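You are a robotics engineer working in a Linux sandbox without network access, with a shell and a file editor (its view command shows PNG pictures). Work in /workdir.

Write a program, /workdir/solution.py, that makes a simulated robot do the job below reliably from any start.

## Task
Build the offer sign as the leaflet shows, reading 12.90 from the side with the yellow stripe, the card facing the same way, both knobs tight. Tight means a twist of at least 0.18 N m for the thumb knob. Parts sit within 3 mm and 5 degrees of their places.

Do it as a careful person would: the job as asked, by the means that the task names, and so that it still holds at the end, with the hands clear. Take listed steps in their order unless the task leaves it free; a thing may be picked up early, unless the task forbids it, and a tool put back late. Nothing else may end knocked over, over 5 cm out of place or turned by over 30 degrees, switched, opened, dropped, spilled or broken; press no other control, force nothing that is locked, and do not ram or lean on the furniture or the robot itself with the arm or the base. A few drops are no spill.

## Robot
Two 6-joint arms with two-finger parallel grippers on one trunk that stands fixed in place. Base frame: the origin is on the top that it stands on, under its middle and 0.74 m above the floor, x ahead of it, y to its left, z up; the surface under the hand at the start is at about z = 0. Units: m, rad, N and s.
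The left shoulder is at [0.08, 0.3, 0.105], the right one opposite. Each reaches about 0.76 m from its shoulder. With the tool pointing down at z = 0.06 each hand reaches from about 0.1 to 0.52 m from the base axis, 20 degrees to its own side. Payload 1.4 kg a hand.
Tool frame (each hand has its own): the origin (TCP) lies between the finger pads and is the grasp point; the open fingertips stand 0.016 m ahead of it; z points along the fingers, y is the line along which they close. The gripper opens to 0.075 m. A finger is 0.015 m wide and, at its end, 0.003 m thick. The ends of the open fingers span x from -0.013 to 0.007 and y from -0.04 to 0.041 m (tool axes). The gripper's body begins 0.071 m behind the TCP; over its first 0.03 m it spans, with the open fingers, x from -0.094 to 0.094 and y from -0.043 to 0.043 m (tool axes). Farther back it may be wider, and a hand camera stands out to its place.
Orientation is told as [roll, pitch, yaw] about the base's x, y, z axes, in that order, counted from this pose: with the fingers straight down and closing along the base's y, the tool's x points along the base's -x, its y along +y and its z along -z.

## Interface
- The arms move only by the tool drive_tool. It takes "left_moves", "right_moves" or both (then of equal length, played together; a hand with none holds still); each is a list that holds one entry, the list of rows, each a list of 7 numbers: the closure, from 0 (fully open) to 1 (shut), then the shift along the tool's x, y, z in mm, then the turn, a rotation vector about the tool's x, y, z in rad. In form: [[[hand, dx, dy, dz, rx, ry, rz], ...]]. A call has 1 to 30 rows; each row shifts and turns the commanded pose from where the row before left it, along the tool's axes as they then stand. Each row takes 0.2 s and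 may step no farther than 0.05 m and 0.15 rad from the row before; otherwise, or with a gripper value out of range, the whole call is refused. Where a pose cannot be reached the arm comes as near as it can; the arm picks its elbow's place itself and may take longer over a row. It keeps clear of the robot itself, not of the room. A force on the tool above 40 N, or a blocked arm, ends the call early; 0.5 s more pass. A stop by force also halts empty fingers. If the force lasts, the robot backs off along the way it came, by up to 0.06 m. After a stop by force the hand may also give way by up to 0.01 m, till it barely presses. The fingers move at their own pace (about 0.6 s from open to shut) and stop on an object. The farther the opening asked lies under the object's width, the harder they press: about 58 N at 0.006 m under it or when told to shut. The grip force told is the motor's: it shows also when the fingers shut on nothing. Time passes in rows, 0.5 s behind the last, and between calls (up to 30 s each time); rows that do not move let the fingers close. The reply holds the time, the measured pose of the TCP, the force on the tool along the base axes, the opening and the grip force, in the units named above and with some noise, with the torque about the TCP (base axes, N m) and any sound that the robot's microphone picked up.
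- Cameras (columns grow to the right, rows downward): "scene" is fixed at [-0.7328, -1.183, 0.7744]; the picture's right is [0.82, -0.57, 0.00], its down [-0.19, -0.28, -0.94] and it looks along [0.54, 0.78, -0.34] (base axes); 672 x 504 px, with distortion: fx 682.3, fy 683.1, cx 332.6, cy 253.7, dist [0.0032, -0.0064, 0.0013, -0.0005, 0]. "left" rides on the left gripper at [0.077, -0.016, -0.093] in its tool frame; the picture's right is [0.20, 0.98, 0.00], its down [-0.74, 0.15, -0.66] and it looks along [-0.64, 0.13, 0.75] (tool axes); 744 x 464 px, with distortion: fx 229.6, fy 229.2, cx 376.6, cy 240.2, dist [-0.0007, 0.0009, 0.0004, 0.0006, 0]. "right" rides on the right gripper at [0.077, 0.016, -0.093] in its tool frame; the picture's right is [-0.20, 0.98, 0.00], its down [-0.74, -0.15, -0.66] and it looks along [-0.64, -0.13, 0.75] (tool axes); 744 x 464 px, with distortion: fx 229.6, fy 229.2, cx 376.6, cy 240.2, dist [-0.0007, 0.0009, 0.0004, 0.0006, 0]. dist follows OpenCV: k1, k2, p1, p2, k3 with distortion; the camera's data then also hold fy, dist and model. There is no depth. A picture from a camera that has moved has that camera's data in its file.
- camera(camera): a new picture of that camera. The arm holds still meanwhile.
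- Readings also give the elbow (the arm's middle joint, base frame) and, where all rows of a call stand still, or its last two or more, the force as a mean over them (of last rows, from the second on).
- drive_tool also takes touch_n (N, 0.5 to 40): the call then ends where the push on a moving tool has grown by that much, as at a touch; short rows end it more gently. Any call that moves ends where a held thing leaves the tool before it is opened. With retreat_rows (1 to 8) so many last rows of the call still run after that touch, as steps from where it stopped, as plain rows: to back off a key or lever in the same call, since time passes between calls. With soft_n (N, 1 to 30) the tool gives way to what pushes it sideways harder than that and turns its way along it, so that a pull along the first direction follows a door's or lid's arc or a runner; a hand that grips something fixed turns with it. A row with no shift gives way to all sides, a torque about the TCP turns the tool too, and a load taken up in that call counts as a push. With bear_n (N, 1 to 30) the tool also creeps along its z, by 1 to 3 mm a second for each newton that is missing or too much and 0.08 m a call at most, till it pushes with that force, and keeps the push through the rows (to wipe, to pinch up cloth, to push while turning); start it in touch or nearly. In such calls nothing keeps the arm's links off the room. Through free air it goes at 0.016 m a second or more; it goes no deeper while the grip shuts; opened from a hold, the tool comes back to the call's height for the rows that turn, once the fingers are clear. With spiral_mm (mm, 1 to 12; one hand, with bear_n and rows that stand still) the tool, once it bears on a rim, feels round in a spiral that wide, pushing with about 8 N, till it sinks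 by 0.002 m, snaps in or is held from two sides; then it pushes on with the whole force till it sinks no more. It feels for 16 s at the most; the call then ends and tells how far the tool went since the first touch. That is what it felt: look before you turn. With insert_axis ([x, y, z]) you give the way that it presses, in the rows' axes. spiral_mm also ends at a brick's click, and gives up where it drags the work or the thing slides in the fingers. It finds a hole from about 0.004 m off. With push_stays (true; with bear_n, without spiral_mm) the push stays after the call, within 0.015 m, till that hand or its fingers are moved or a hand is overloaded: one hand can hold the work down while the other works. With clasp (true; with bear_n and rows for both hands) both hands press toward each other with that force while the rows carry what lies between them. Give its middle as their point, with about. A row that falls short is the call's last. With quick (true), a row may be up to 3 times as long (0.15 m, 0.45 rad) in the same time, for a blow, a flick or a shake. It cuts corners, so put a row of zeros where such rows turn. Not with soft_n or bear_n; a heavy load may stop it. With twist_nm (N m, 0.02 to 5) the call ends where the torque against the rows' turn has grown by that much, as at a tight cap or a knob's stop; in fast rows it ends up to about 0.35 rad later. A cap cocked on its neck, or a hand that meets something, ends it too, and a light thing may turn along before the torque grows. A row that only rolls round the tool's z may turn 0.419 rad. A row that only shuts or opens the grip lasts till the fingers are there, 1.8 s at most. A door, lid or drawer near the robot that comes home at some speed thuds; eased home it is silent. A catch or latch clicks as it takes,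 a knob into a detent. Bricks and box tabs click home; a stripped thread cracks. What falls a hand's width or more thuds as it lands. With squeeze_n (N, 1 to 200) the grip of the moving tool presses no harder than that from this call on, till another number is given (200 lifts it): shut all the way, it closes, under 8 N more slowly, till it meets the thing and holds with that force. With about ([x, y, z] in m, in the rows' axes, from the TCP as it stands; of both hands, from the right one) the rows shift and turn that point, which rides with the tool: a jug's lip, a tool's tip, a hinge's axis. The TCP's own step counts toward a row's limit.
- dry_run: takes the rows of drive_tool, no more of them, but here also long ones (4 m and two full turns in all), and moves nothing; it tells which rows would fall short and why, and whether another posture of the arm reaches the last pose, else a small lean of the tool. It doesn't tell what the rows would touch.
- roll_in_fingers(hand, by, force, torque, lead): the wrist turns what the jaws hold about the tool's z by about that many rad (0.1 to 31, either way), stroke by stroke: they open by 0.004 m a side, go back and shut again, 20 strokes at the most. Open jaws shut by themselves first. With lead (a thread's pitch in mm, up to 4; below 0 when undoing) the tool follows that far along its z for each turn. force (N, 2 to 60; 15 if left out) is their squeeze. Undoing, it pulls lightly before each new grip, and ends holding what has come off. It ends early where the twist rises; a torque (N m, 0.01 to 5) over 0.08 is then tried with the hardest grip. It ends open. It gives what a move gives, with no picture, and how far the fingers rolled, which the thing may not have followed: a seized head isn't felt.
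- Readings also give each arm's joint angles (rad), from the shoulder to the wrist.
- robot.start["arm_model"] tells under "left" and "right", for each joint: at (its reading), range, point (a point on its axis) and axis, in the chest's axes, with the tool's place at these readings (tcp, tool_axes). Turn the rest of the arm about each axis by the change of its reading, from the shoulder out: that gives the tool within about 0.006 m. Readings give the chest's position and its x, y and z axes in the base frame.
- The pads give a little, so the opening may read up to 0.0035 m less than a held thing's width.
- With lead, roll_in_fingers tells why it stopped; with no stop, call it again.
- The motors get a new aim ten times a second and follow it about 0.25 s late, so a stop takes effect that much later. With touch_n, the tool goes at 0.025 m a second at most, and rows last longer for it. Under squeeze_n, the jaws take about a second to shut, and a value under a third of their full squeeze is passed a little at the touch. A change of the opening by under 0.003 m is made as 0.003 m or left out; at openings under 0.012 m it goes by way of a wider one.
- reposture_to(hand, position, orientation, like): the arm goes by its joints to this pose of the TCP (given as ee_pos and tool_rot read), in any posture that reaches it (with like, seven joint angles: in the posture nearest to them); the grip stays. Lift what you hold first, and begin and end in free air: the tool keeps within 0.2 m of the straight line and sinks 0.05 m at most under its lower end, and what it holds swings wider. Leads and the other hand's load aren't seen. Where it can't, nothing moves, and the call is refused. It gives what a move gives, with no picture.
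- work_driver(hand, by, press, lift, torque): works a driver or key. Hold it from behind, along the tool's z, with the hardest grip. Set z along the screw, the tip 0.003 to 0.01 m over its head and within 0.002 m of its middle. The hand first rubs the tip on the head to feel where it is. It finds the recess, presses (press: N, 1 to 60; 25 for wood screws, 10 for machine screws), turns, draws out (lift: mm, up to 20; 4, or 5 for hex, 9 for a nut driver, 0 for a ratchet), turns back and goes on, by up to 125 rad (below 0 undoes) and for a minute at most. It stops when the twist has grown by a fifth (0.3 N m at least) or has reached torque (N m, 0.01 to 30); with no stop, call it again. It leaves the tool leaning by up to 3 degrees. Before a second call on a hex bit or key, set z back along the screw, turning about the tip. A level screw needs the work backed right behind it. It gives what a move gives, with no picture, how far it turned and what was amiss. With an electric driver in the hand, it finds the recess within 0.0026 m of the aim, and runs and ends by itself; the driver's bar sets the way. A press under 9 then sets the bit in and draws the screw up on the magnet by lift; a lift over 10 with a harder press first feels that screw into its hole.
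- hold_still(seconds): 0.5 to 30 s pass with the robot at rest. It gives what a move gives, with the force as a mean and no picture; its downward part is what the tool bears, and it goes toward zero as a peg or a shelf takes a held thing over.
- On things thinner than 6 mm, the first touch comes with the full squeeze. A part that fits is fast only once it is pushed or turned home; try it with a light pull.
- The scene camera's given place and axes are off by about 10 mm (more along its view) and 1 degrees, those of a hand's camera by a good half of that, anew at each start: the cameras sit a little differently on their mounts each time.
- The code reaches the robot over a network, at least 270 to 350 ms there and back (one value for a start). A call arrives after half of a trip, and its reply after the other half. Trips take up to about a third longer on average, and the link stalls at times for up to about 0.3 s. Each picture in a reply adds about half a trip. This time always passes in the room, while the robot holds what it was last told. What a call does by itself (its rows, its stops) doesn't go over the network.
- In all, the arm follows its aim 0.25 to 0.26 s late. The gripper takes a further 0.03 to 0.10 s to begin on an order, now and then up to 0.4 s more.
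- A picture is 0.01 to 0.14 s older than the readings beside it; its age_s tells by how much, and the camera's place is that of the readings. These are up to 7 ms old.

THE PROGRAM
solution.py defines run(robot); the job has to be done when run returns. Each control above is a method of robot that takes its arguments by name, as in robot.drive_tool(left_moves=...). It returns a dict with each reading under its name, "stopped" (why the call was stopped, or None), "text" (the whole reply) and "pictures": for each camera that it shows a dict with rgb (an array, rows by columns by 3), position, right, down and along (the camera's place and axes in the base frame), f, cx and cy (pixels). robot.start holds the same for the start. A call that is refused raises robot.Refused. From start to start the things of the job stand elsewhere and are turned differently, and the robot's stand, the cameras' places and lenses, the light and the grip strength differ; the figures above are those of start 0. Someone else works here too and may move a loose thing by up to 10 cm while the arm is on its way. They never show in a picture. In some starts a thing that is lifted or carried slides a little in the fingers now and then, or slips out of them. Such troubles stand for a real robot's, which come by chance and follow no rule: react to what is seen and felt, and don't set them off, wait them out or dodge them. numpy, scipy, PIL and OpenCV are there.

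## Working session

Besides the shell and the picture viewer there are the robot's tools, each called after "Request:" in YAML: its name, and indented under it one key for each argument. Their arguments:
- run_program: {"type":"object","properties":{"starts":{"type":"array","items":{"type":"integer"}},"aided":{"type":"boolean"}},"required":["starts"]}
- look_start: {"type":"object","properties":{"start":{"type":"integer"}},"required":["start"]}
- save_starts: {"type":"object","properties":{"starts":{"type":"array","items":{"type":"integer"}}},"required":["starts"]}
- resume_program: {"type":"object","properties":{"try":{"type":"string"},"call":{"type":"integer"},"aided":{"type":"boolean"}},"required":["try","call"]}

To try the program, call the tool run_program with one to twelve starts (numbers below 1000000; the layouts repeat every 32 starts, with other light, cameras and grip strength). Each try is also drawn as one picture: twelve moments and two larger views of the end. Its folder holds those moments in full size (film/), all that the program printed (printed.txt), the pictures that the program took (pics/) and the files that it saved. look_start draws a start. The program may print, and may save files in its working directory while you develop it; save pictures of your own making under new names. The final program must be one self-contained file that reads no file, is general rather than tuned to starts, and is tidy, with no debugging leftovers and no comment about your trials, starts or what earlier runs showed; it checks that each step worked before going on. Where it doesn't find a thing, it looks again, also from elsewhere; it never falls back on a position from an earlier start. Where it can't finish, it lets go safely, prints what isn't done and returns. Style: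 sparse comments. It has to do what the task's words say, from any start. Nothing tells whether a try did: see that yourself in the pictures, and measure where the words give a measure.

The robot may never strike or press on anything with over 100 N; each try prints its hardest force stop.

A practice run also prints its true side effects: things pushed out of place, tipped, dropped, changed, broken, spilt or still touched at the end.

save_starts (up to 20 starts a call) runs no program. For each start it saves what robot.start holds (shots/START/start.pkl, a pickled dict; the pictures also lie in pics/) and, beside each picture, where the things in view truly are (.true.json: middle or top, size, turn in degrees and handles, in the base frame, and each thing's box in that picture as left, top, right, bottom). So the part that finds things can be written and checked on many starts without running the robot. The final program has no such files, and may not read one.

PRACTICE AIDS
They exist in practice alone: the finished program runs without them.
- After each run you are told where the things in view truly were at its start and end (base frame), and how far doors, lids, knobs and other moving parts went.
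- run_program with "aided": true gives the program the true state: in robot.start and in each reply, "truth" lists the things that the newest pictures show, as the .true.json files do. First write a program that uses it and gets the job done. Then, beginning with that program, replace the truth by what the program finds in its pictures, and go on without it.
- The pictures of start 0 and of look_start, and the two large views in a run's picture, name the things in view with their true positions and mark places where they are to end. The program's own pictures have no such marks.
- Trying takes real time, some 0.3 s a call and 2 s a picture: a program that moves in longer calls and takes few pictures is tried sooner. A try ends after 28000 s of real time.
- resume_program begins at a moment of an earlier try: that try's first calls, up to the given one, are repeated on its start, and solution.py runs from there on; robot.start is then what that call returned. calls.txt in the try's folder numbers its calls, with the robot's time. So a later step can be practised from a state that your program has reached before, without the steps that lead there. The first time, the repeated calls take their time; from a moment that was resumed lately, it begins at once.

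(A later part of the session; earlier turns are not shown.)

View /workdir/view/a.png

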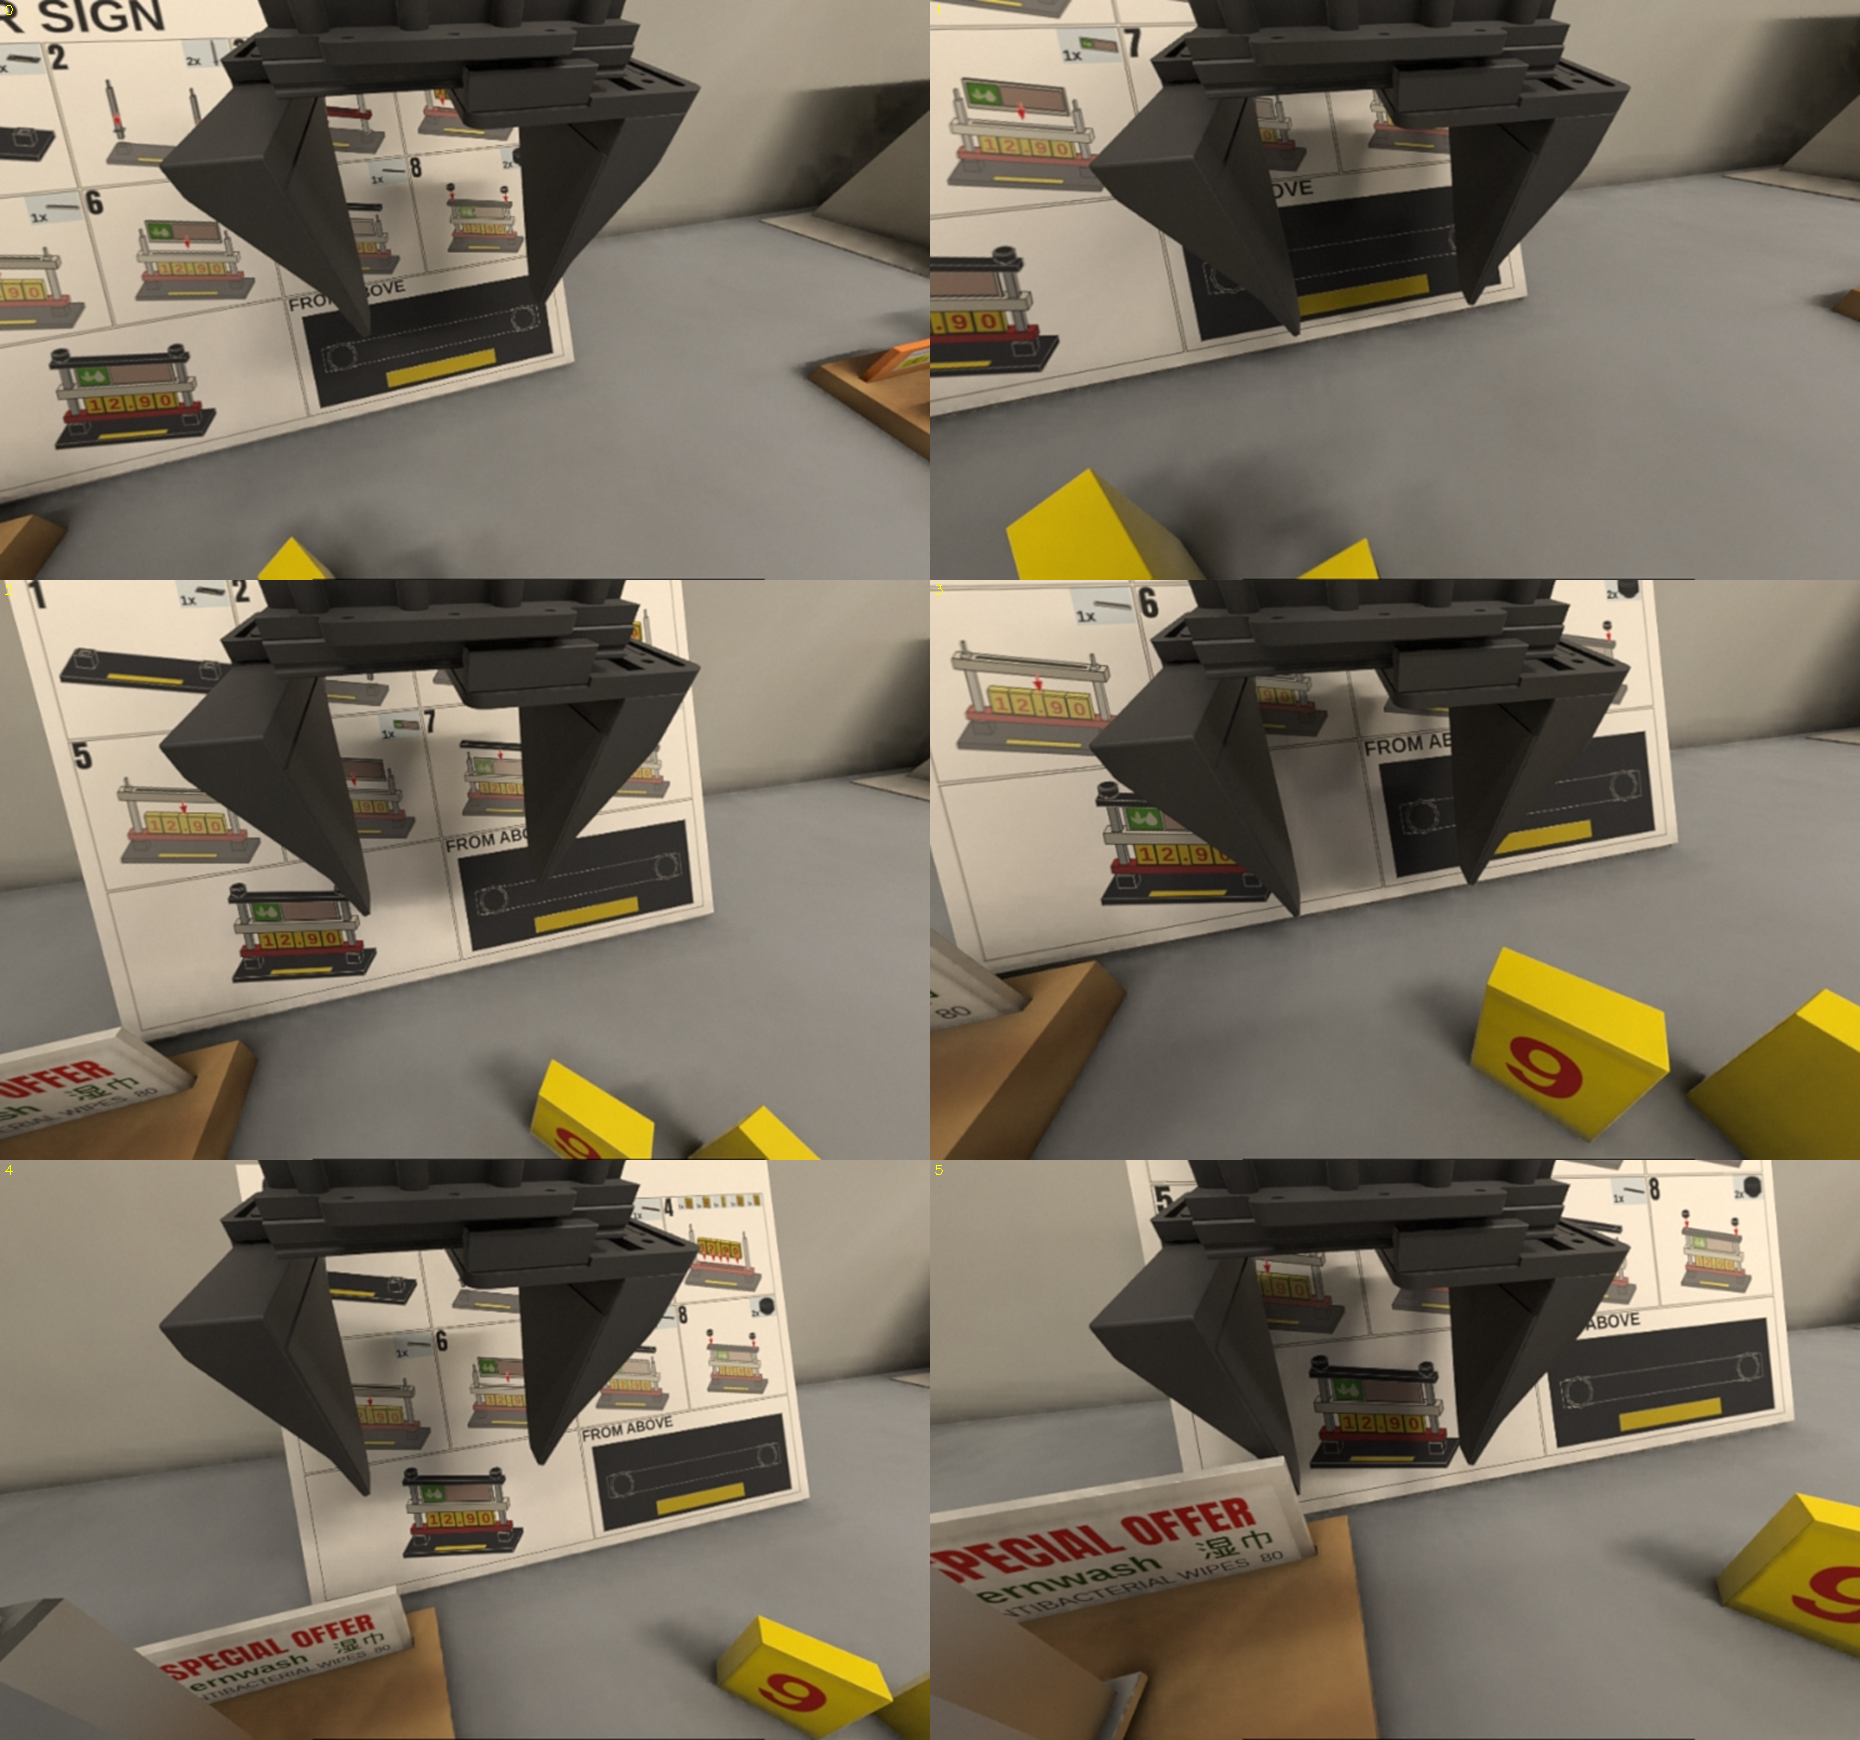

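```bash
cd /workdir; python3 - <<'E'
import cv2,glob,sys
sys.path.insert(0,'tools')
from mont import mont
fs=sorted(glob.glob('runs/004_start1/pics/*_left.png'))
mont([cv2.rotate(cv2.imread(f),cv2.ROTATE_180) for f in fs[-5:-1]],'view/a.png',2,1.25)
im=cv2.imread('shots/1/pics/000_scene.png')[150:460,40:480]
cv2.imwrite('view/b.png',cv2.resize(im,None,fx=3,fy=3,interpolation=cv2.INTER_CUBIC))
E
```

```text
(no output)
```

View /workdir/view/a.png

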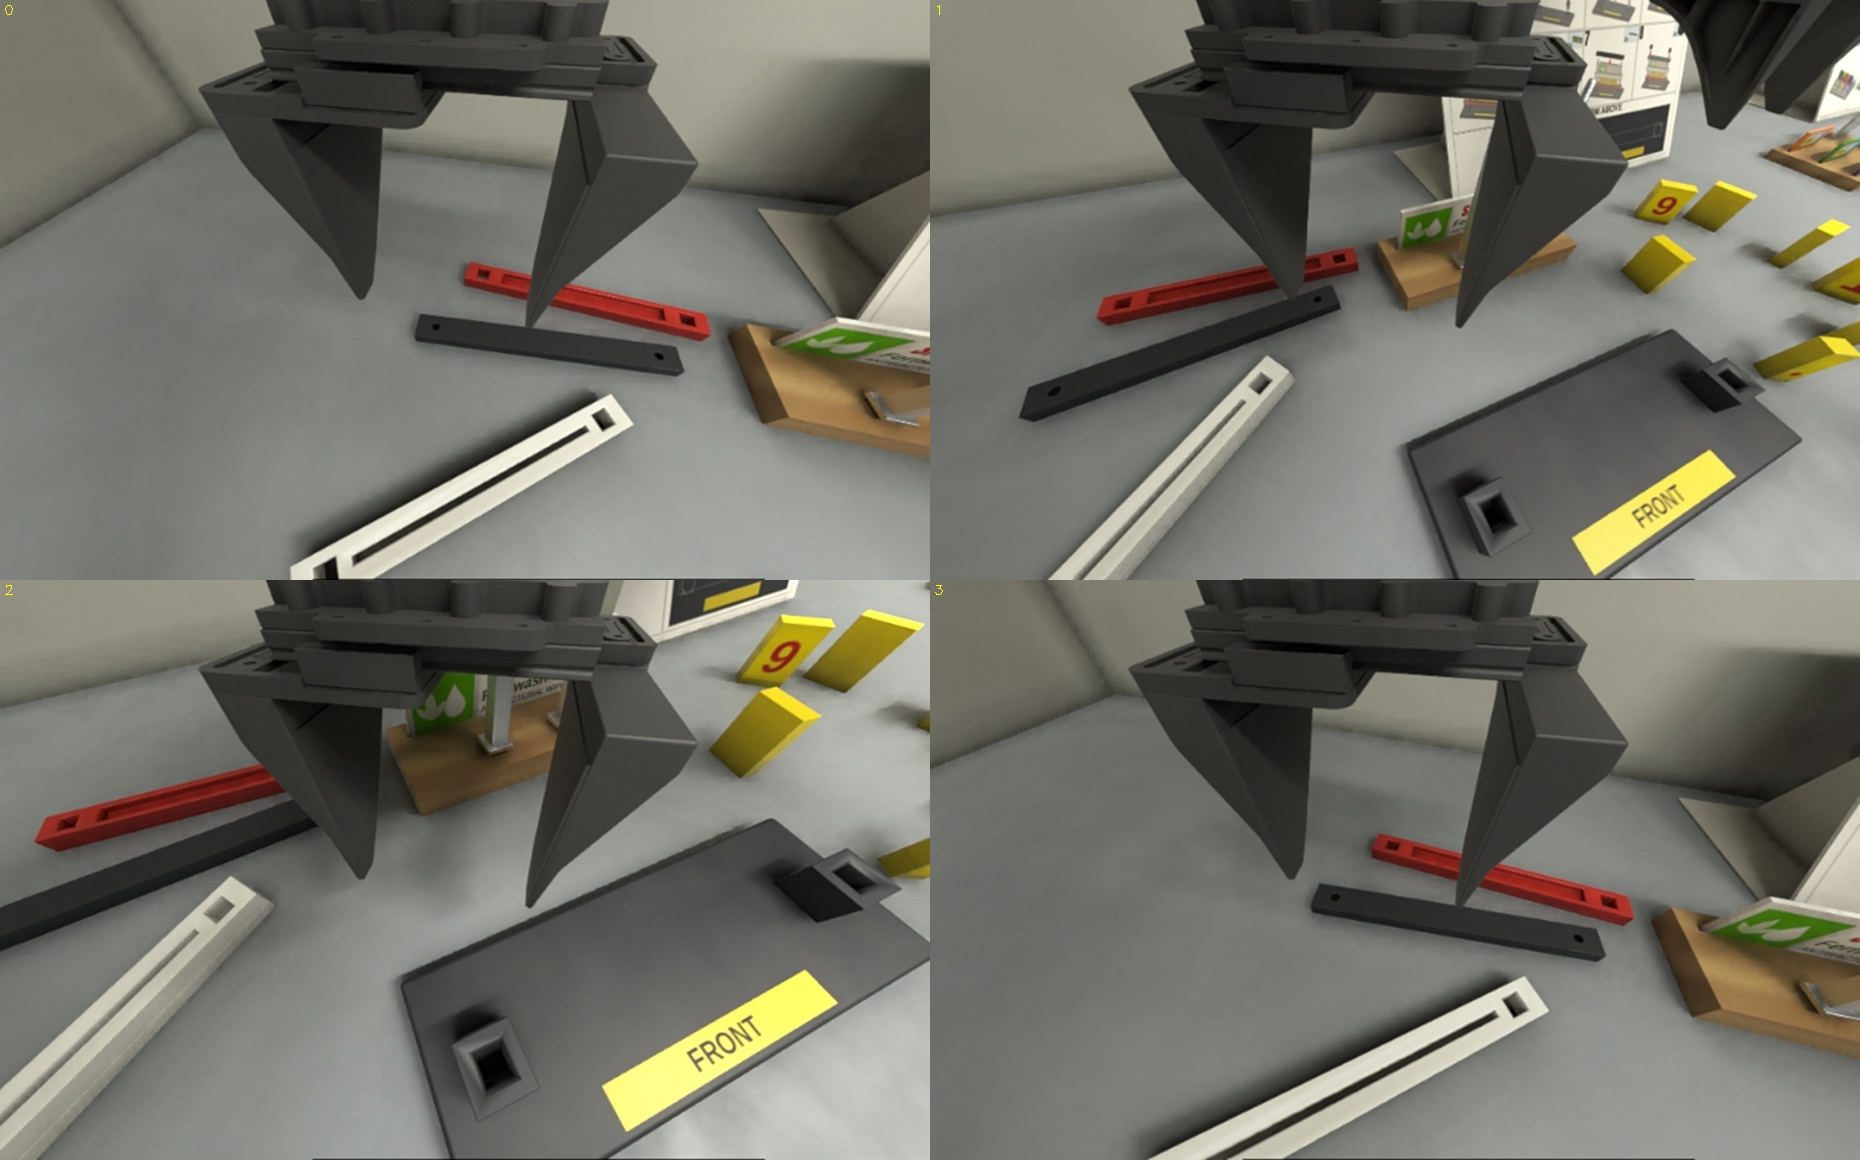

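View /workdir/view/b.png

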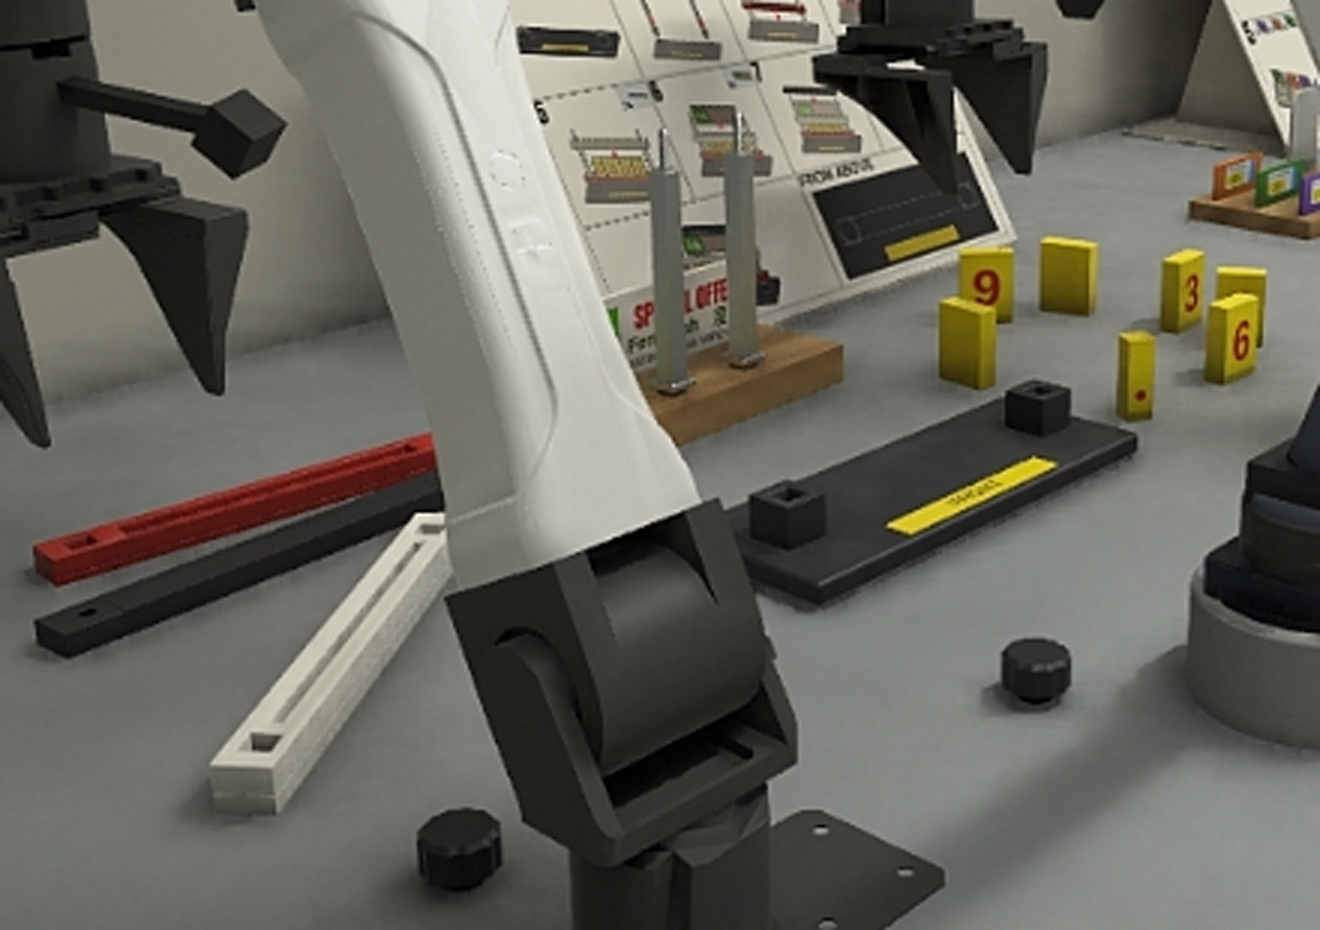

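```bash
cd /workdir; cat > tools/kin0.py <<'E'
import pickle,numpy as np,sys
sys.path.insert(0,'tools')
from lib0 import *
np.set_printoptions(precision=4,suppress=True,linewidth=150)
acc={}
for s in range(32):
    st=pickle.load(open(f'shots/{s}/start.pkl','rb'))
    for h in ('left','right'):
        m=st['arm_model'][h]
        idx=[0,1,3,4,5,6]
        q=np.array(m['at'])[idx];P=np.array(m['point'])[idx];A=np.array(m['axis'])[idx];A/=np.linalg.norm(A,axis=1)[:,None]
        tcp=np.array(m['tcp']);T=np.array(m['tool_axes']).T
        q0=np.array([0,0,np.pi/2,np.pi/2,np.pi/2,0])
        for j in range(6):
            R=Rot.from_rotvec(A[j]*(q0[j]-q[j])).as_matrix()
            for k in range(j+1,6):
                P[k]=P[j]+R@(P[k]-P[j]);A[k]=R@A[k]
            tcp=P[j]+R@(tcp-P[j]);T=R@T
        acc.setdefault(h,[]).append(np.vstack([P,A,tcp,T.T]))
for h in acc:
    a=np.array(acc[h]);print(h);print(np.hstack([a.mean(0),a.std(0)]))
for s in range(0,32,4):
    st=pickle.load(open(f'shots/{s}/start.pkl','rb'))
    for h in ('left','right'):
        p,R=pose(st,h);c=st['pictures'][h]
        Rc=np.array([c['right'],c['down'],c['along']]).T
        print(s,h,R.T@(c['position']-p),(R.T@Rc).T.ravel(),c['cx'],c['cy'])
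E
python3 tools/kin0.py
```

```text
left
[[ 0.06    0.3    -0.0409  0.      0.      0.    ]
 [ 0.08    0.3    -0.      0.      0.      0.    ]
 [ 0.08    0.3     0.264   0.      0.      0.    ]
 [ 0.325   0.3     0.324   0.      0.      0.    ]
 [ 0.3645  0.3     0.25    0.      0.      0.    ]
 [ 0.325   0.3     0.2147  0.      0.      0.    ]
 [ 0.      0.     -1.      0.      0.      0.    ]
 [ 0.      1.      0.      0.0001  0.      0.    ]
 [ 0.      1.      0.      0.0001  0.      0.    ]
 [ 0.      1.      0.      0.0001  0.      0.    ]
 [ 1.      0.      0.      0.      0.0001  0.0001]
 [-0.     -0.      1.      0.0001  0.0001  0.    ]
 [ 0.281   0.3     0.0837  0.      0.      0.    ]
 [-1.      0.     -0.      0.      0.0001  0.0001]
 [-0.      1.      0.      0.0001  0.      0.0001]
 [ 0.      0.     -1.      0.0001  0.0001  0.    ]]
right
[[ 0.06   -0.3    -0.0409  0.      0.      0.    ]
 [ 0.08   -0.3    -0.      0.      0.      0.    ]
 [ 0.08   -0.3     0.264   0.      0.      0.    ]
 [ 0.325  -0.3     0.324   0.      0.      0.    ]
 [ 0.3645 -0.3     0.25    0.      0.      0.    ]
 [ 0.325  -0.3     0.2147  0.      0.      0.    ]
 [ 0.      0.      1.      0.      0.      0.    ]
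 [-0.      1.      0.      0.0001  0.      0.    ]
 [-0.      1.     -0.      0.0001  0.      0.    ]
 [-0.      1.     -0.      0.0001  0.      0.    ]
 [-1.      0.      0.      0.      0.0001  0.0001]
 [-0.     -0.     -1.      0.0001  0.0001  0.    ]
 [ 0.281  -0.3     0.0837  0.      0.      0.    ]
 [-1.      0.      0.      0.      0.0001  0.0001]
 [ 0.      1.      0.      0.0001  0.      0.0001]
 [-0.     -0.     -1.      0.0001  0.0001  0.    ]]
0 left [ 0.0777 -0.0171 -0.0938] [ 0.2025  0.9793 -0.0007 -0.7392  0.1523 -0.6559 -0.6422  0.1334  0.7548] 376.6 240.2
0 right [ 0.077   0.0172 -0.0938] [-0.2032  0.9791 -0.0009 -0.7393 -0.154  -0.6555 -0.6419 -0.1326  0.7552] 376.6 240.2
4 left [ 0.0778 -0.017  -0.0937] [ 0.2003  0.9797 -0.0026 -0.7391  0.1493 -0.6569 -0.6433  0.1334  0.7539] 376.6 240.2
4 right [ 0.0774  0.017  -0.0938] [-0.2039  0.979  -0.0018 -0.7386 -0.155  -0.6561 -0.6426 -0.1324  0.7547] 376.6 240.2
8 left [ 0.078  -0.0168 -0.0938] [ 0.2021  0.9794  0.0006 -0.7386  0.1528 -0.6564 -0.643   0.1323  0.7543] 376.6 240.2
8 right [ 0.0774  0.0167 -0.0941] [-0.2032  0.9791 -0.0004 -0.7386 -0.1536 -0.6564 -0.6429 -0.1332  0.7543] 376.6 240.2
12 left [ 0.0777 -0.0168 -0.0937] [ 0.2041  0.9789  0.0005 -0.7381  0.1542 -0.6568 -0.643   0.1337  0.7541] 376.6 240.2
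12 right [ 0.0771  0.0168 -0.094 ] [-0.2014  0.9795 -0.001  -0.7382 -0.1524 -0.6571 -0.6438 -0.1316  0.7538] 376.6 240.2
16 left [ 0.0777 -0.017  -0.0936] [ 0.2035  0.9791  0.0003 -0.738   0.1535 -0.657  -0.6433  0.1334  0.7538] 376.6 240.2
16 right [ 0.0771  0.0168 -0.094 ] [-0.2041  0.979   0.0007 -0.739  -0.1536 -0.6561 -0.6422 -0.1344  0.7547] 376.6 240.2
20 left [ 0.0777 -0.0169 -0.0938] [ 0.2011  0.9796 -0.0009 -0.7389  0.151  -0.6567 -0.6431  0.1328  0.7541] 376.6 240.2
20 right [ 0.0776  0.0165 -0.0939] [-0.2031  0.9792 -0.0005 -0.7383 -0.1535 -0.6568 -0.6432 -0.133   0.754 ] 376.6 240.2
24 left [ 0.0778 -0.0169 -0.0939] [ 0.2028  0.9792  0.0001 -0.7391  0.153  -0.6559 -0.6423  0.133   0.7548] 376.6 240.2
24 right [ 0.0773  0.0166 -0.0939] [-0.2033  0.9791 -0.0004 -0.7396 -0.1537 -0.6552 -0.6417 -0.1329  0.7555] 376.6 240.2
28 left [ 0.0779 -0.017  -0.094 ] [ 0.2019  0.9794  0.     -0.7388  0.1523 -0.6564 -0.6429  0.1325  0.7543] 376.6 240.2
28 right [ 0.0772  0.0168 -0.0938] [-0.2043  0.9789  0.0005 -0.7377 -0.1536 -0.6574 -0.6434 -0.1346  0.7536] 376.6 240.2
```

```bash
cd /workdir; cat > tools/lib0.py <<'E'
import numpy as np, pickle, time
from scipy.spatial.transform import Rotation as Rot
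np.set_printoptions(precision=4,suppress=True,linewidth=170)
R0=np.diag([-1.,1,-1])
def Rx(a): c,s=np.cos(a),np.sin(a); return np.array([[1,0,0],[0,c,-s],[0,s,c]])
def Ry(a): c,s=np.cos(a),np.sin(a); return np.array([[c,0,s],[0,1,0],[-s,0,c]])
def Rz(a): c,s=np.cos(a),np.sin(a); return np.array([[c,-s,0],[s,c,0],[0,0,1]])
def rpy(r,p,y): return Rz(y)@Ry(p)@Rx(r)@R0
def pose(rep,h): return np.array(rep[h+'_ee_pos']),rpy(*rep[h+'_tool_rot'])
SIDE={'left':1,'right':-1}
TCP=np.array([0.044,0,0.1663])
def joints(rep,h):
    q=np.array(rep[h+'_joint angles'])[[0,1,3,4,5,6]];s=SIDE[h]
    return np.array([-s*q[0],q[1],q[2],q[3],s*(q[4]-np.pi/2),s*q[5]])
def fk(h,q):
    A=Rz(q[0]);pt=q[1]+q[2]+q[3]-np.pi
    W=np.array([0.06,0.3*SIDE[h],0.105])+A@(np.array([0.02,0,0])+Ry(q[1])@[0,0,0.264]+Ry(q[1]+q[2]-np.pi/2)@[0.245,0,0.06]+Ry(pt)@[0,0,-0.074])
    R=A@Ry(pt)@Rx(q[4])@Rz(q[5])@R0
    return W+R@TCP,R
LO=np.array([-2.58,-1.535,0.035,-1.535,-1.535,-2.059]);HI=np.array([2.58,2.059,3.054,1.535,1.535,2.059])
def ik(h,p,R):
    W=np.asarray(p)-R@TCP-[0.06,0.3*SIDE[h],0.105]
    a=np.arctan2(W[1],W[0]);M=Rz(-a)@R@R0
    e=-np.arcsin(np.clip(M[1,2],-1,1));pt=np.arctan2(M[0,2],M[2,2]);f=np.arctan2(M[1,0],M[1,1])
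    r=np.hypot(W[0],W[1])-0.02+0.074*np.sin(pt);z=W[2]+0.074*np.cos(pt)
    l1,l2=0.264,np.hypot(0.245,0.06);d=np.hypot(r,z)
    c=(d*d-l1*l1-l2*l2)/(2*l1*l2)
    if abs(c)>1: return None
    g=np.arccos(c);b=np.arctan2(r,z)-np.arctan2(l2*np.sin(g),l1+l2*np.cos(g));q3=g+np.arctan2(0.06,0.245)
    return np.array([a,b,q3,pt+np.pi-b-q3,e,f])
def ok(q,m=0.03): return q is not None and (q>LO+m).all() and (q<HI-m).all()
LOG=[]
class Bot:
    def __init__(s,robot):
        s.r=robot; s.last=robot.start; s.grip={'left':0,'right':0}
        s.cmd={h:pose(robot.start,h) for h in ('left','right')}
        LOG.append(('start',None,robot.start))
    def zero(s,h,p,R):
        e=Rot.from_matrix(R@R0).as_euler('xyz')
        s.last=s.r.reposture_to(hand=h,position=list(map(float,p)),orientation=e.tolist())
        s.cmd[h]=(np.array(p),R);LOG.append(('zero',(h,p,R),s.last))
        return s.last
    def path(s,h,poses,g,**kw):
        p,R=s.cmd[h];rows=[]
        for p1,R1 in poses:
            rows.append([float(g),*(R.T@(p1-p)*1000).tolist(),*Rot.from_matrix(R.T@R1).as_rotvec().tolist()]);p,R=p1,R1
        s.grip[h]=g
        for i in range(0,len(rows),30):
            s.last=s.r.drive_tool(**{h+'_moves':[rows[i:i+30]]},**kw)
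            if s.last['stopped']: break
        s.cmd[h]=(p,R)
        LOG.append(('move',(h,p,R,g,kw),s.last))
        odd=[l for l in s.last['text'].split('\n') if 'reach' in l or 'sound' in l or 'hear' in l]
        if s.last['stopped'] or odd:
            print(len(LOG),s.last['stopped'],odd)
            if s.last['stopped']: s.cmd[h]=pose(s.last,h)
        return s.last
    def movej(s,h,q1,g=None,**kw):
        q0=ik(h,*s.cmd[h]);n=1
        while True:
            ps=[fk(h,q0+(q1-q0)*k/n) for k in range(n+1)]
            if all(np.linalg.norm(a[0]-b[0])<0.045 and Rot.from_matrix(a[1].T@b[1]).magnitude()<0.14 for a,b in zip(ps,ps[1:])): break
            n+=1
        return s.path(h,ps[1:],s.grip[h] if g is None else g,**kw)
    def go(s,h,p,R,g=None,**kw):
        q=ik(h,p,R)
        if not ok(q): print('unreachable',p,q); return None
        return s.movej(h,q,g,**kw)
    def line(s,h,p1,R1=None,g=None,step=0.03,**kw):
        p,R=s.cmd[h];p1=np.array(p1,float);R1=R if R1 is None else R1
        rv=Rot.from_matrix(R.T@R1).as_rotvec()
        n=int(max(1,np.ceil(np.linalg.norm(p1-p)/step),np.ceil(np.linalg.norm(rv)/0.13)))
        return s.path(h,[(p+(p1-p)*k/n,R@Rot.from_rotvec(rv*k/n).as_matrix()) for k in range(1,n+1)],s.grip[h] if g is None else g,**kw)
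    def cam(s,c):
        r=s.r.camera(camera=c); LOG.append(('cam',c,r)); return r
def save():
    pickle.dump(LOG,open('log.pkl','wb'))
E
python3 - <<'E'
import sys;sys.path.insert(0,'tools')
from lib0 import *
L=pickle.load(open('runs/004_start1/log.pkl','rb'))
for k,a,r in L[:30:3]:
    if k!='cam':
        for h in SIDE:
            q=joints(r,h);p,R=fk(h,q);pm,Rm=pose(r,h)
            print(((p-pm)*1000).round(1),(Rot.from_matrix(R@Rm.T).as_rotvec()*1000).round(1),((ik(h,pm,Rm)-q)*1000).round(1))
for pit in (0,10,20,30,45,60):
    row=[]
    for r in (0.08,0.12,0.15,0.2,0.25,0.3,0.35,0.4,0.45,0.5,0.55,0.6,0.65,0.7,0.75):
        zs=[z for z in np.arange(0,0.6,0.002) if ok(ik('left',[0.06+r,0.3,z],rpy(0,-np.radians(pit),0)),0.02)]
        row.append('%.2f:%3d-%3d'%(r,min(zs)*1000,max(zs)*1000) if zs else '%.2f:   -   '%r)
    print(pit,' '.join(row))
E
```

```text
[-0.3  0.4 -0.7] [0.4 3.6 1. ] [-0.9 -2.2 -0.1 -1.3 -0.4 -0.1]
[ 0.3 -0.4 -0.5] [-0.5  0.7 -1. ] [ 0.9 -2.   0.7  0.7  0.5  0.1]
[-0.4  0.1 -0.7] [ 0.4  3.6 -0. ] [-0.1 -1.8 -0.8 -1.1 -0.4  0.1]
[-0.1 -0.1  0.4] [ 0.4 -1.5 -1.2] [ 0.7  1.7 -1.1  0.8 -0.6  0.7]
[-0.4  0.1 -0.7] [ 0.4  3.6 -0. ] [-0.1 -1.8 -0.8 -1.1 -0.4  0.1]
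[ 0.   0.3 -0.6] [ 0.5  0.6 -0.4] [-0.5 -1.  -0.8  1.2 -0.2  1. ]
[-0.4  0.1 -0.7] [ 0.4  3.6 -0. ] [-0.1 -1.8 -0.8 -1.1 -0.4  0.1]
[-0.2 -0.1 -0.1] [ 0.7  0.6 -0. ] [ 0.4  0.3 -1.   0.1 -0.7 -0.4]
[-0.1  0.2  0.2] [0.5 0.1 0. ] [-0.1  0.5  0.  -0.9 -0.3  0.1]
[ 0.1 -0.2 -0.4] [ 0.2  0.6 -0. ] [ 0.8 -0.8 -0.7  0.8 -0.3 -0.8]
[-0.   0.4  0.2] [-0.1 -0.3 -0.3] [-0.9  0.8 -0.4 -0.2 -0.1  1.2]
[-0.  -0.   0.1] [ 2.3 -0.4  2. ] [ 0.9  0.7 -0.5  0.4 -2.3 -2.8]
0 0.08:  0-132 0.12:  0-152 0.15:  0-164 0.20:  0-172 0.25:  0-172 0.30:  0-162 0.35:  0-142 0.40:  0-106 0.45:  0- 46 0.50:   -    0.55:   -    0.60:   -    0.65:   -    0.70:   -    0.75:   -   
10 0.08:  0-146 0.12:  0-176 0.15:  0-190 0.20:  0-206 0.25:  0-212 0.30:  0-208 0.35:  0-194 0.40:  0-168 0.45:  0-126 0.50:  0- 46 0.55:   -    0.60:   -    0.65:   -    0.70:   -    0.75:   -   
20 0.08:  0-166 0.12:  0-202 0.15:  0-222 0.20:  0-244 0.25:  0-254 0.30:  0-254 0.35:  0-246 0.40:  0-226 0.45:  0-192 0.50:  0-134 0.55:  0- 28 0.60:   -    0.65:   -    0.70:   -    0.75:   -   
30 0.08:  0-192 0.12:  0-236 0.15:  0-260 0.20:  0-284 0.25:  0-298 0.30:  0-302 0.35:  0-296 0.40:  0-280 0.45:  0-250 0.50:  0-202 0.55:  0-130 0.60:  0- 10 0.65:   -    0.70:   -    0.75:   -   
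45 0.08:   -    0.12: 34-302 0.15:  0-328 0.20:  0-354 0.25:  0-370 0.30:  0-376 0.35:  0-370 0.40:  0-356 0.45:  0-330 0.50:  0-290 0.55:  0-240 0.60:  0-172 0.65:  0- 62 0.70:   -    0.75:   -   
60 0.08:   -    0.12:   -    0.15:106-408 0.20: 38-432 0.25: 26-444 0.30:  0-448 0.35:  0-440 0.40:  0-424 0.45:  0-400 0.50:  0-370 0.55:  0-330 0.60:  0-280 0.65:  0-210 0.70:  0- 96 0.75:   -   
```

```bash
cd /workdir; cat >> tools/lib0.py <<'E'
CAMP={'left':np.array([0.0778,-0.0169,-0.0938]),'right':np.array([0.0773,0.0168,-0.0939])}
CAMR={h:Rot.from_matrix(np.array([[0.2028*s,0.9792,0],[-0.7388,0.153*s,-0.6563],[-0.6427,0.1331*s,0.7545]]).T).as_matrix() for h,s in SIDE.items()}
def proj(h,p,R,X):
    Y=(np.atleast_2d(X)-(p+R@CAMP[h]))@(R@CAMR[h])
    return Y[:,:2]/Y[:,2:]*229.5+[376.6,240.2],Y[:,2]
HAND=np.array([[0,0.04,0.016],[0,-0.04,0.016],[0,0,0.016],[0.09,0,-0.09]]+[[x,y,z] for x in(-0.09,-0.04,0.0) for y in(-0.09,0,0.09) for z in(-0.07,-0.12)]+[[-0.044,0,-0.17],[-0.044,0,-0.24]])
def clear(h,q,obst,zmin):
    p,R=fk(h,q);P=p+HAND@R.T
    if P[:,2].min()<zmin: return False
    for x,y,r,z in obst+[(0,0,0.12,2),(0.06,0.3,0.09,0.2),(0.06,-0.3,0.09,0.2)]:
        if ((np.hypot(P[:,0]-x,P[:,1]-y)<r)&(P[:,2]<z)).any(): return False
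    return True
def views(b,h,X,n,obst,dist,rng,zmin=0.06,span=0.0):
    done=0
    for it in range(40000):
        R=rpy(0,0,0);az=np.arctan2(X[1]-0.3*SIDE[h],X[0]-0.06)
        R=Rz(az)@Ry(-rng.uniform(-0.2,0.9))@Rx(rng.uniform(-0.6,0.6))@Rz(rng.uniform(-1.9,1.9))@R0
        u,v=rng.uniform(200,550),rng.uniform(60,170);d=np.array([(u-376.6)/229.5,(v-240)/229.5,1]);d/=np.linalg.norm(d)
        p=np.array(X)-R@CAMR[h]@d*rng.uniform(*dist)-R@CAMP[h]
        q=ik(h,p,R)
        if not ok(q,0.08): continue
        q0=ik(h,*b.cmd[h])
        if not all(clear(h,q0+(q-q0)*t,obst,zmin) for t in np.linspace(0.05,1,20)): continue
        b.movej(h,q);b.cam(h);done+=1
        if done==n: return
    print('views short',X,done)
E
cat tools/lib0.py > solution.py; cat >> solution.py <<'E'
def run(robot):
    b=Bot(robot);rng=np.random.default_rng(0)
    r=robot.dry_run(left_moves=[[[0,0,0,-20,0,0,0]]]);print(r['text'])
    r=robot.dry_run(left_moves=[[[0,0,0,-200,0,0,0]]]);print(r['text'])
    print(b.zero('left',[0.36,0.3,0.2],rpy(0,-0.4,0))['text'])
    b.zero('right',[0.3,-0.45,0.22],rpy(0,-0.4,-0.5))
    b.go('left',[0.3,0.55,0.12],rpy(0,-0.1,0.8))
    for g in (0,0.25,0.5,0.75,1,0):
        b.path('left',[b.cmd['left']]*2,g);b.cam('left');print(g,b.last['left_finger_gap'],b.last['left_finger_force'],b.last['clock'])
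    obst=[(0.425,-0.068,0.13,0.23),(0.62,-0.29,0.25,0.35)]
    views(b,'left',[0.25,-0.05,0.01],24,obst,(0.16,0.35),rng,0.08)
    views(b,'left',[0.25,0.05,0.03],4,obst,(0.13,0.16),rng,0.06)
    views(b,'left',[0.317,0.245,0.01],6,obst,(0.14,0.2),rng,0.04)
    views(b,'left',[0.46,0.19,0.01],6,obst,(0.14,0.2),rng,0.04)
    views(b,'left',[0.083,0.077,0.01],3,obst,(0.14,0.2),rng,0.04)
    views(b,'left',[0.425,-0.038,0.09],6,obst,(0.2,0.3),rng,0.06)
    b.go('left',[0.3,0.45,0.25],rpy(0,-0.5,0.5))
    views(b,'right',[0.25,-0.05,0.01],24,obst,(0.16,0.35),rng,0.09)
    views(b,'right',[0.425,-0.09,0.09],6,obst,(0.2,0.3),rng,0.08)
    views(b,'right',[0.33,-0.33,0.03],6,obst,(0.17,0.3),rng,0.08)
    save()
E
```

```text
(no output)
```

Request:
run_program:
  starts: [1]
  aided: true

```text
start 1: the program ran to its end; ended at 284 s after 176 calls; force stops 0; side effects: none; picture: runs/005_start1/film.png
truly, at the start (base frame, m): tile rail middle [0.493, 0.174, 0.007], turned 86.0 degrees; card rail middle [0.317, 0.245, 0.01], turned -54.0 degrees; top rail middle [0.435, 0.208, 0.006], turned -86.0 degrees; sign post middle [0.425, -0.038, 0.091], turned -87.0 degrees; sign post middle [0.429, -0.098, 0.091], turned -87.0 degrees; offer card middle [0.471, -0.066, 0.043], turned -87.0 degrees; figure one tile middle [0.267, -0.393, 0.025], turned -148.0 degrees; figure two tile middle [0.353, -0.216, 0.025], turned -6.0 degrees; decimal point tile middle [0.239, -0.23, 0.025], turned -120.0 degrees; figure nine tile middle [0.425, -0.326, 0.025], turned -134.0 degrees; figure zero tile middle [0.395, -0.381, 0.025], turned 13.0 degrees; thumb knob middle [0.154, 0.312, 0.01], turned -22.0 degrees; thumb knob middle [0.083, 0.077, 0.01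], turned 121.0 degrees; figure three tile middle [0.315, -0.4, 0.025], turned -86.0 degrees; figure six tile middle [0.235, -0.33, 0.025], turned -92.0 degrees; offer sign leaflet middle [0.618, -0.289, 0.133], turned -88.0 degrees
truly, at the end (base frame, m): tile rail middle [0.493, 0.174, 0.007], turned 86.0 degrees; card rail middle [0.317, 0.245, 0.01], turned -54.0 degrees; top rail middle [0.435, 0.208, 0.006], turned -86.0 degrees; sign post middle [0.425, -0.038, 0.091], turned -87.0 degrees; sign post middle [0.429, -0.098, 0.091], turned -87.0 degrees; offer card middle [0.471, -0.066, 0.043], turned -87.0 degrees; figure one tile middle [0.267, -0.393, 0.025], turned -148.0 degrees; figure two tile middle [0.353, -0.216, 0.025], turned -6.0 degrees; decimal point tile middle [0.239, -0.23, 0.025], turned -120.0 degrees; figure nine tile middle [0.425, -0.326, 0.025], turned -134.0 degrees; figure zero tile middle [0.395, -0.381, 0.025], turned 13.0 degrees; thumb knob middle [0.154, 0.312, 0.01], turned -22.0 degrees; thumb knob middle [0.083, 0.077, 0.01], turned 121.0 degrees; figure six tile middle [0.235, -0.33, 0.025], turned -92.0 degrees; figure three tile middle [0.315, -0.4, 0.025], turned -86.0 degrees; sign base middle [0.25, -0.05, 0.018], turned -90.0 degrees
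every row is in reach
left hand would fall short: row 1 (row 1: joint 4 at its end (1 is at the shoulder); short by 0.17 m and 0.0 rad; no clear posture reaches the last pose from here)
clock: 1.9
left_ee_pos: [0.3543, 0.2953, 0.21]
left_tool_rot: [-0.016, -0.407, 0.009]
left_force: [-0.4, -0.9, 1.8]
left_wrist_torque: [-0.05, 0.06, 0.04]
left_finger_gap: 0.0749
left_finger_force: 0.1
left_joint angles: [0.007, -0.075, 0.0, 1.566, 1.246, 1.56, 0.014]
left_elbow: [0.0598, 0.3, 0.3679]
right_ee_pos: [0.398, -0.2926, 0.1208]
right_tool_rot: [0.016, 0.021, -0.003]
right_force: [0.0, -1.4, 0.3]
right_wrist_torque: [0.04, -0.01, -0.01]
right_finger_gap: 0.0749
right_finger_force: 0.1
right_joint angles: [0.012, 0.454, 0.0, 1.288, 1.421, 1.555, 0.016]
right_elbow: [0.1957, -0.2979, 0.342]
chest position: [-0.0, -0.0, 0.105]
chest axes: [[1.0, 0.0, 0.0], [0.0, 1.0, 0.0], [0.0, 0.0, 1.0]]
0 0.0749 0.1 7.0
0.25 0.056 0.1 9.0
0.5 0.0381 0.0 11.0
0.75 0.0189 0.0 13.1
1 0.0 41.5 15.1
0 0.0749 0.0 17.3
views short [0.425, -0.038, 0.09] 0
```

```bash
cd /workdir; ls runs; head -60 runs/005_start1/printed.txt | cut -c1-250
```

```text
002_start1
004_start1
005_start1
every row is in reach
left hand would fall short: row 1 (row 1: joint 4 at its end (1 is at the shoulder); short by 0.17 m and 0.0 rad; no clear posture reaches the last pose from here)
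clock: 1.9
left_ee_pos: [0.3543, 0.2953, 0.21]
left_tool_rot: [-0.016, -0.407, 0.009]
left_force: [-0.4, -0.9, 1.8]
left_wrist_torque: [-0.05, 0.06, 0.04]
left_finger_gap: 0.0749
left_finger_force: 0.1
left_joint angles: [0.007, -0.075, 0.0, 1.566, 1.246, 1.56, 0.014]
left_elbow: [0.0598, 0.3, 0.3679]
right_ee_pos: [0.398, -0.2926, 0.1208]
right_tool_rot: [0.016, 0.021, -0.003]
right_force: [0.0, -1.4, 0.3]
right_wrist_torque: [0.04, -0.01, -0.01]
right_finger_gap: 0.0749
right_finger_force: 0.1
right_joint angles: [0.012, 0.454, 0.0, 1.288, 1.421, 1.555, 0.016]
right_elbow: [0.1957, -0.2979, 0.342]
chest position: [-0.0, -0.0, 0.105]
chest axes: [[1.0, 0.0, 0.0], [0.0, 1.0, 0.0], [0.0, 0.0, 1.0]]
0 0.0749 0.1 7.0
0.25 0.056 0.1 9.0
0.5 0.0381 0.0 11.0
0.75 0.0189 0.0 13.1
1 0.0 41.5 15.1
0 0.0749 0.0 17.3
views short [0.425, -0.038, 0.09] 0
```

```bash
cd /workdir; python3 - <<'E'
import sys;sys.path.insert(0,'tools')
from lib0 import *
L=pickle.load(open('runs/005_start1/log.pkl','rb'))
prev={}
D={'left':[],'right':[]}
for k,a,r in L:
    if k in('move','zero'):
        h=a[0];qc=ik(h,a[1],a[2]);qm=ik(h,*pose(r,h))
        if h in prev and np.abs(qc-prev[h]).max()>0.01:
            D[h].append(np.r_[qc-prev[h],qm-qc,qc])
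        prev[h]=qc
for h in D:
    A=np.array(D[h]);print(h,len(A))
    for j in range(6):
        s=np.sign(A[:,j]);m=np.abs(A[:,j])>0.08
        X=np.c_[np.ones(m.sum()),s[m]];c=np.linalg.lstsq(X,A[m,6+j],rcond=None)[0]
        print(j,(c*1000).round(1),'res',((A[m,6+j]-X@c).std()*1000).round(1))
A=np.array(D['left'])
for a in A[:22]: print(a[:6].round(2),(a[6:12]*1000).round(0),a[12:].round(2))
import cv2
from mont import mont
ims=[cv2.rotate(r['pictures'][a]['rgb'][...,::-1],cv2.ROTATE_180) for k,a,r in L if k=='cam']
print(len(ims))
mont([ims[i] for i in (30,31,32,33,34,37,40,43,46,47,73,74,75,76,77)],'view/a.png',3,0.85,[str(i) for i in (30,31,32,33,34,37,40,43,46,47,73,74,75,76,77)])
E
```

```text
left 45
0 [ 0.2 -4.5] res 3.6
1 [ -1.9 -16.7] res 6.2
2 [  2.8 -19.9] res 7.7
3 [  1.5 -29.3] res 19.7
4 [  1.1 -26.7] res 11.0
5 [ -1.1 -34.8] res 11.3
right 36
0 [-0.5 -9.1] res 4.2
1 [ -1.2 -10.9] res 4.9
2 [  4.9 -19.1] res 5.8
3 [ -3.4 -25.8] res 8.6
4 [ -3.  -31.7] res 11.0
5 [  0.3 -35.5] res 12.2
[ 0.81  0.42 -0.19  0.07 -0.   -0.01] [ -4. -25.  23. -12.  -1.   7.] [ 0.81  0.37  1.4   1.28 -0.   -0.01]
[-1.73 -0.3   0.09  0.12 -0.39 -1.71] [  6.  21. -10. -12.  15.  23.] [-0.92  0.07  1.49  1.4  -0.39 -1.71]
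[ 0.29 -0.78  0.94 -0.76  0.02  2.38] [ -3.  12. -16.  27.   4. -51.] [-0.63 -0.71  2.43  0.64 -0.37  0.67]
[-0.15  0.44 -0.31 -0.03 -0.15 -2.34] [  7. -14.  22.  16.  16.  45.] [-0.78 -0.27  2.12  0.61 -0.52 -1.67]
[ 0.22  0.15 -0.3   0.45  0.07  1.98] [-10. -19.  25. -21. -10. -38.] [-0.56 -0.11  1.82  1.06 -0.45  0.31]
[-0.07 -0.3   0.29 -0.36  0.11  0.75] [ 13.  15. -22.  34. -22. -53.] [-0.63 -0.42  2.11  0.7  -0.34  1.06]
[-0.03  0.13  0.03 -0.03  0.28 -0.98] [  5. -10. -18.  22. -18.  43.] [-0.66 -0.29  2.15  0.67 -0.06  0.08]
[ 0.27  0.56 -0.82  0.73 -0.71 -1.16] [ -4. -21.  26. -37.  37.  38.] [-0.39  0.27  1.33  1.41 -0.77 -1.07]
[-0.56 -0.36  0.68 -0.75  0.8   1.86] [ 10.  20. -18.  35. -30. -55.] [-0.95 -0.09  2.01  0.65  0.04  0.78]
[-0.11  0.2  -0.45  0.76  0.2  -0.05] [  5. -15.  14. -44. -24.  13.] [-1.06  0.11  1.56  1.42  0.23  0.73]
[-0.24  0.33 -0.2  -0.36  0.25 -0.54] [  3. -13.  13.  29. -30.  38.] [-1.3   0.45  1.36  1.05  0.48  0.19]
[ 0.31 -0.12 -0.18  0.38 -0.41 -0.16] [  0.  23.   6. -39.  48.  23.] [-0.99  0.33  1.18  1.43  0.08  0.02]
[ 0.14 -0.28  0.17 -0.14 -0.16  1.04] [ -5.  24. -25.  24.  15. -42.] [-0.85  0.05  1.35  1.29 -0.08  1.07]
[-0.22  0.27 -0.12  0.02  0.41 -1.07] [  1. -19.  19.  -1. -22.  43.] [-1.07  0.32  1.22  1.32  0.33 -0.  ]
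[ 0.28 -0.68  0.8  -0.37 -0.85 -1.03] [-14.   9. -16.  17.  29.  26.] [-0.79 -0.37  2.02  0.94 -0.52 -1.03]
[-0.09  0.02  0.19 -0.42  0.15  0.62] [  5. -11. -18.  46. -22. -48.] [-0.88 -0.35  2.21  0.52 -0.38 -0.41]
[ 0.15  0.07 -0.23  0.32  0.22  1.35] [ -5. -17.  24. -23. -19. -42.] [-0.74 -0.27  1.98  0.84 -0.15  0.94]
[-0.14 -0.    0.08 -0.23  0.03 -1.54] [  7.  -9. -12.  21.  -9.  41.] [-0.88 -0.28  2.05  0.61 -0.13 -0.6 ]
[-0.03  0.25 -0.18  0.12  0.15  1.08] [  7. -15.  20. -16. -14. -44.] [-0.91 -0.02  1.88  0.73  0.02  0.48]
[ 0.61 -0.64  0.56  0.03 -0.5  -0.16] [ -1.  10. -18.  -8.  39.  12.] [-0.31 -0.66  2.44  0.76 -0.47  0.32]
[-0.57  0.48 -0.7   0.21  0.11 -2.17] [  2. -16.  28. -25. -11.  43.] [-0.88 -0.18  1.74  0.97 -0.36 -1.85]
[ 0.03 -0.1   0.64 -0.71 -0.2   0.11] [-16.   8. -12.  93.  40. -16.] [-0.85 -0.28  2.38  0.26 -0.57 -1.74]
85
```

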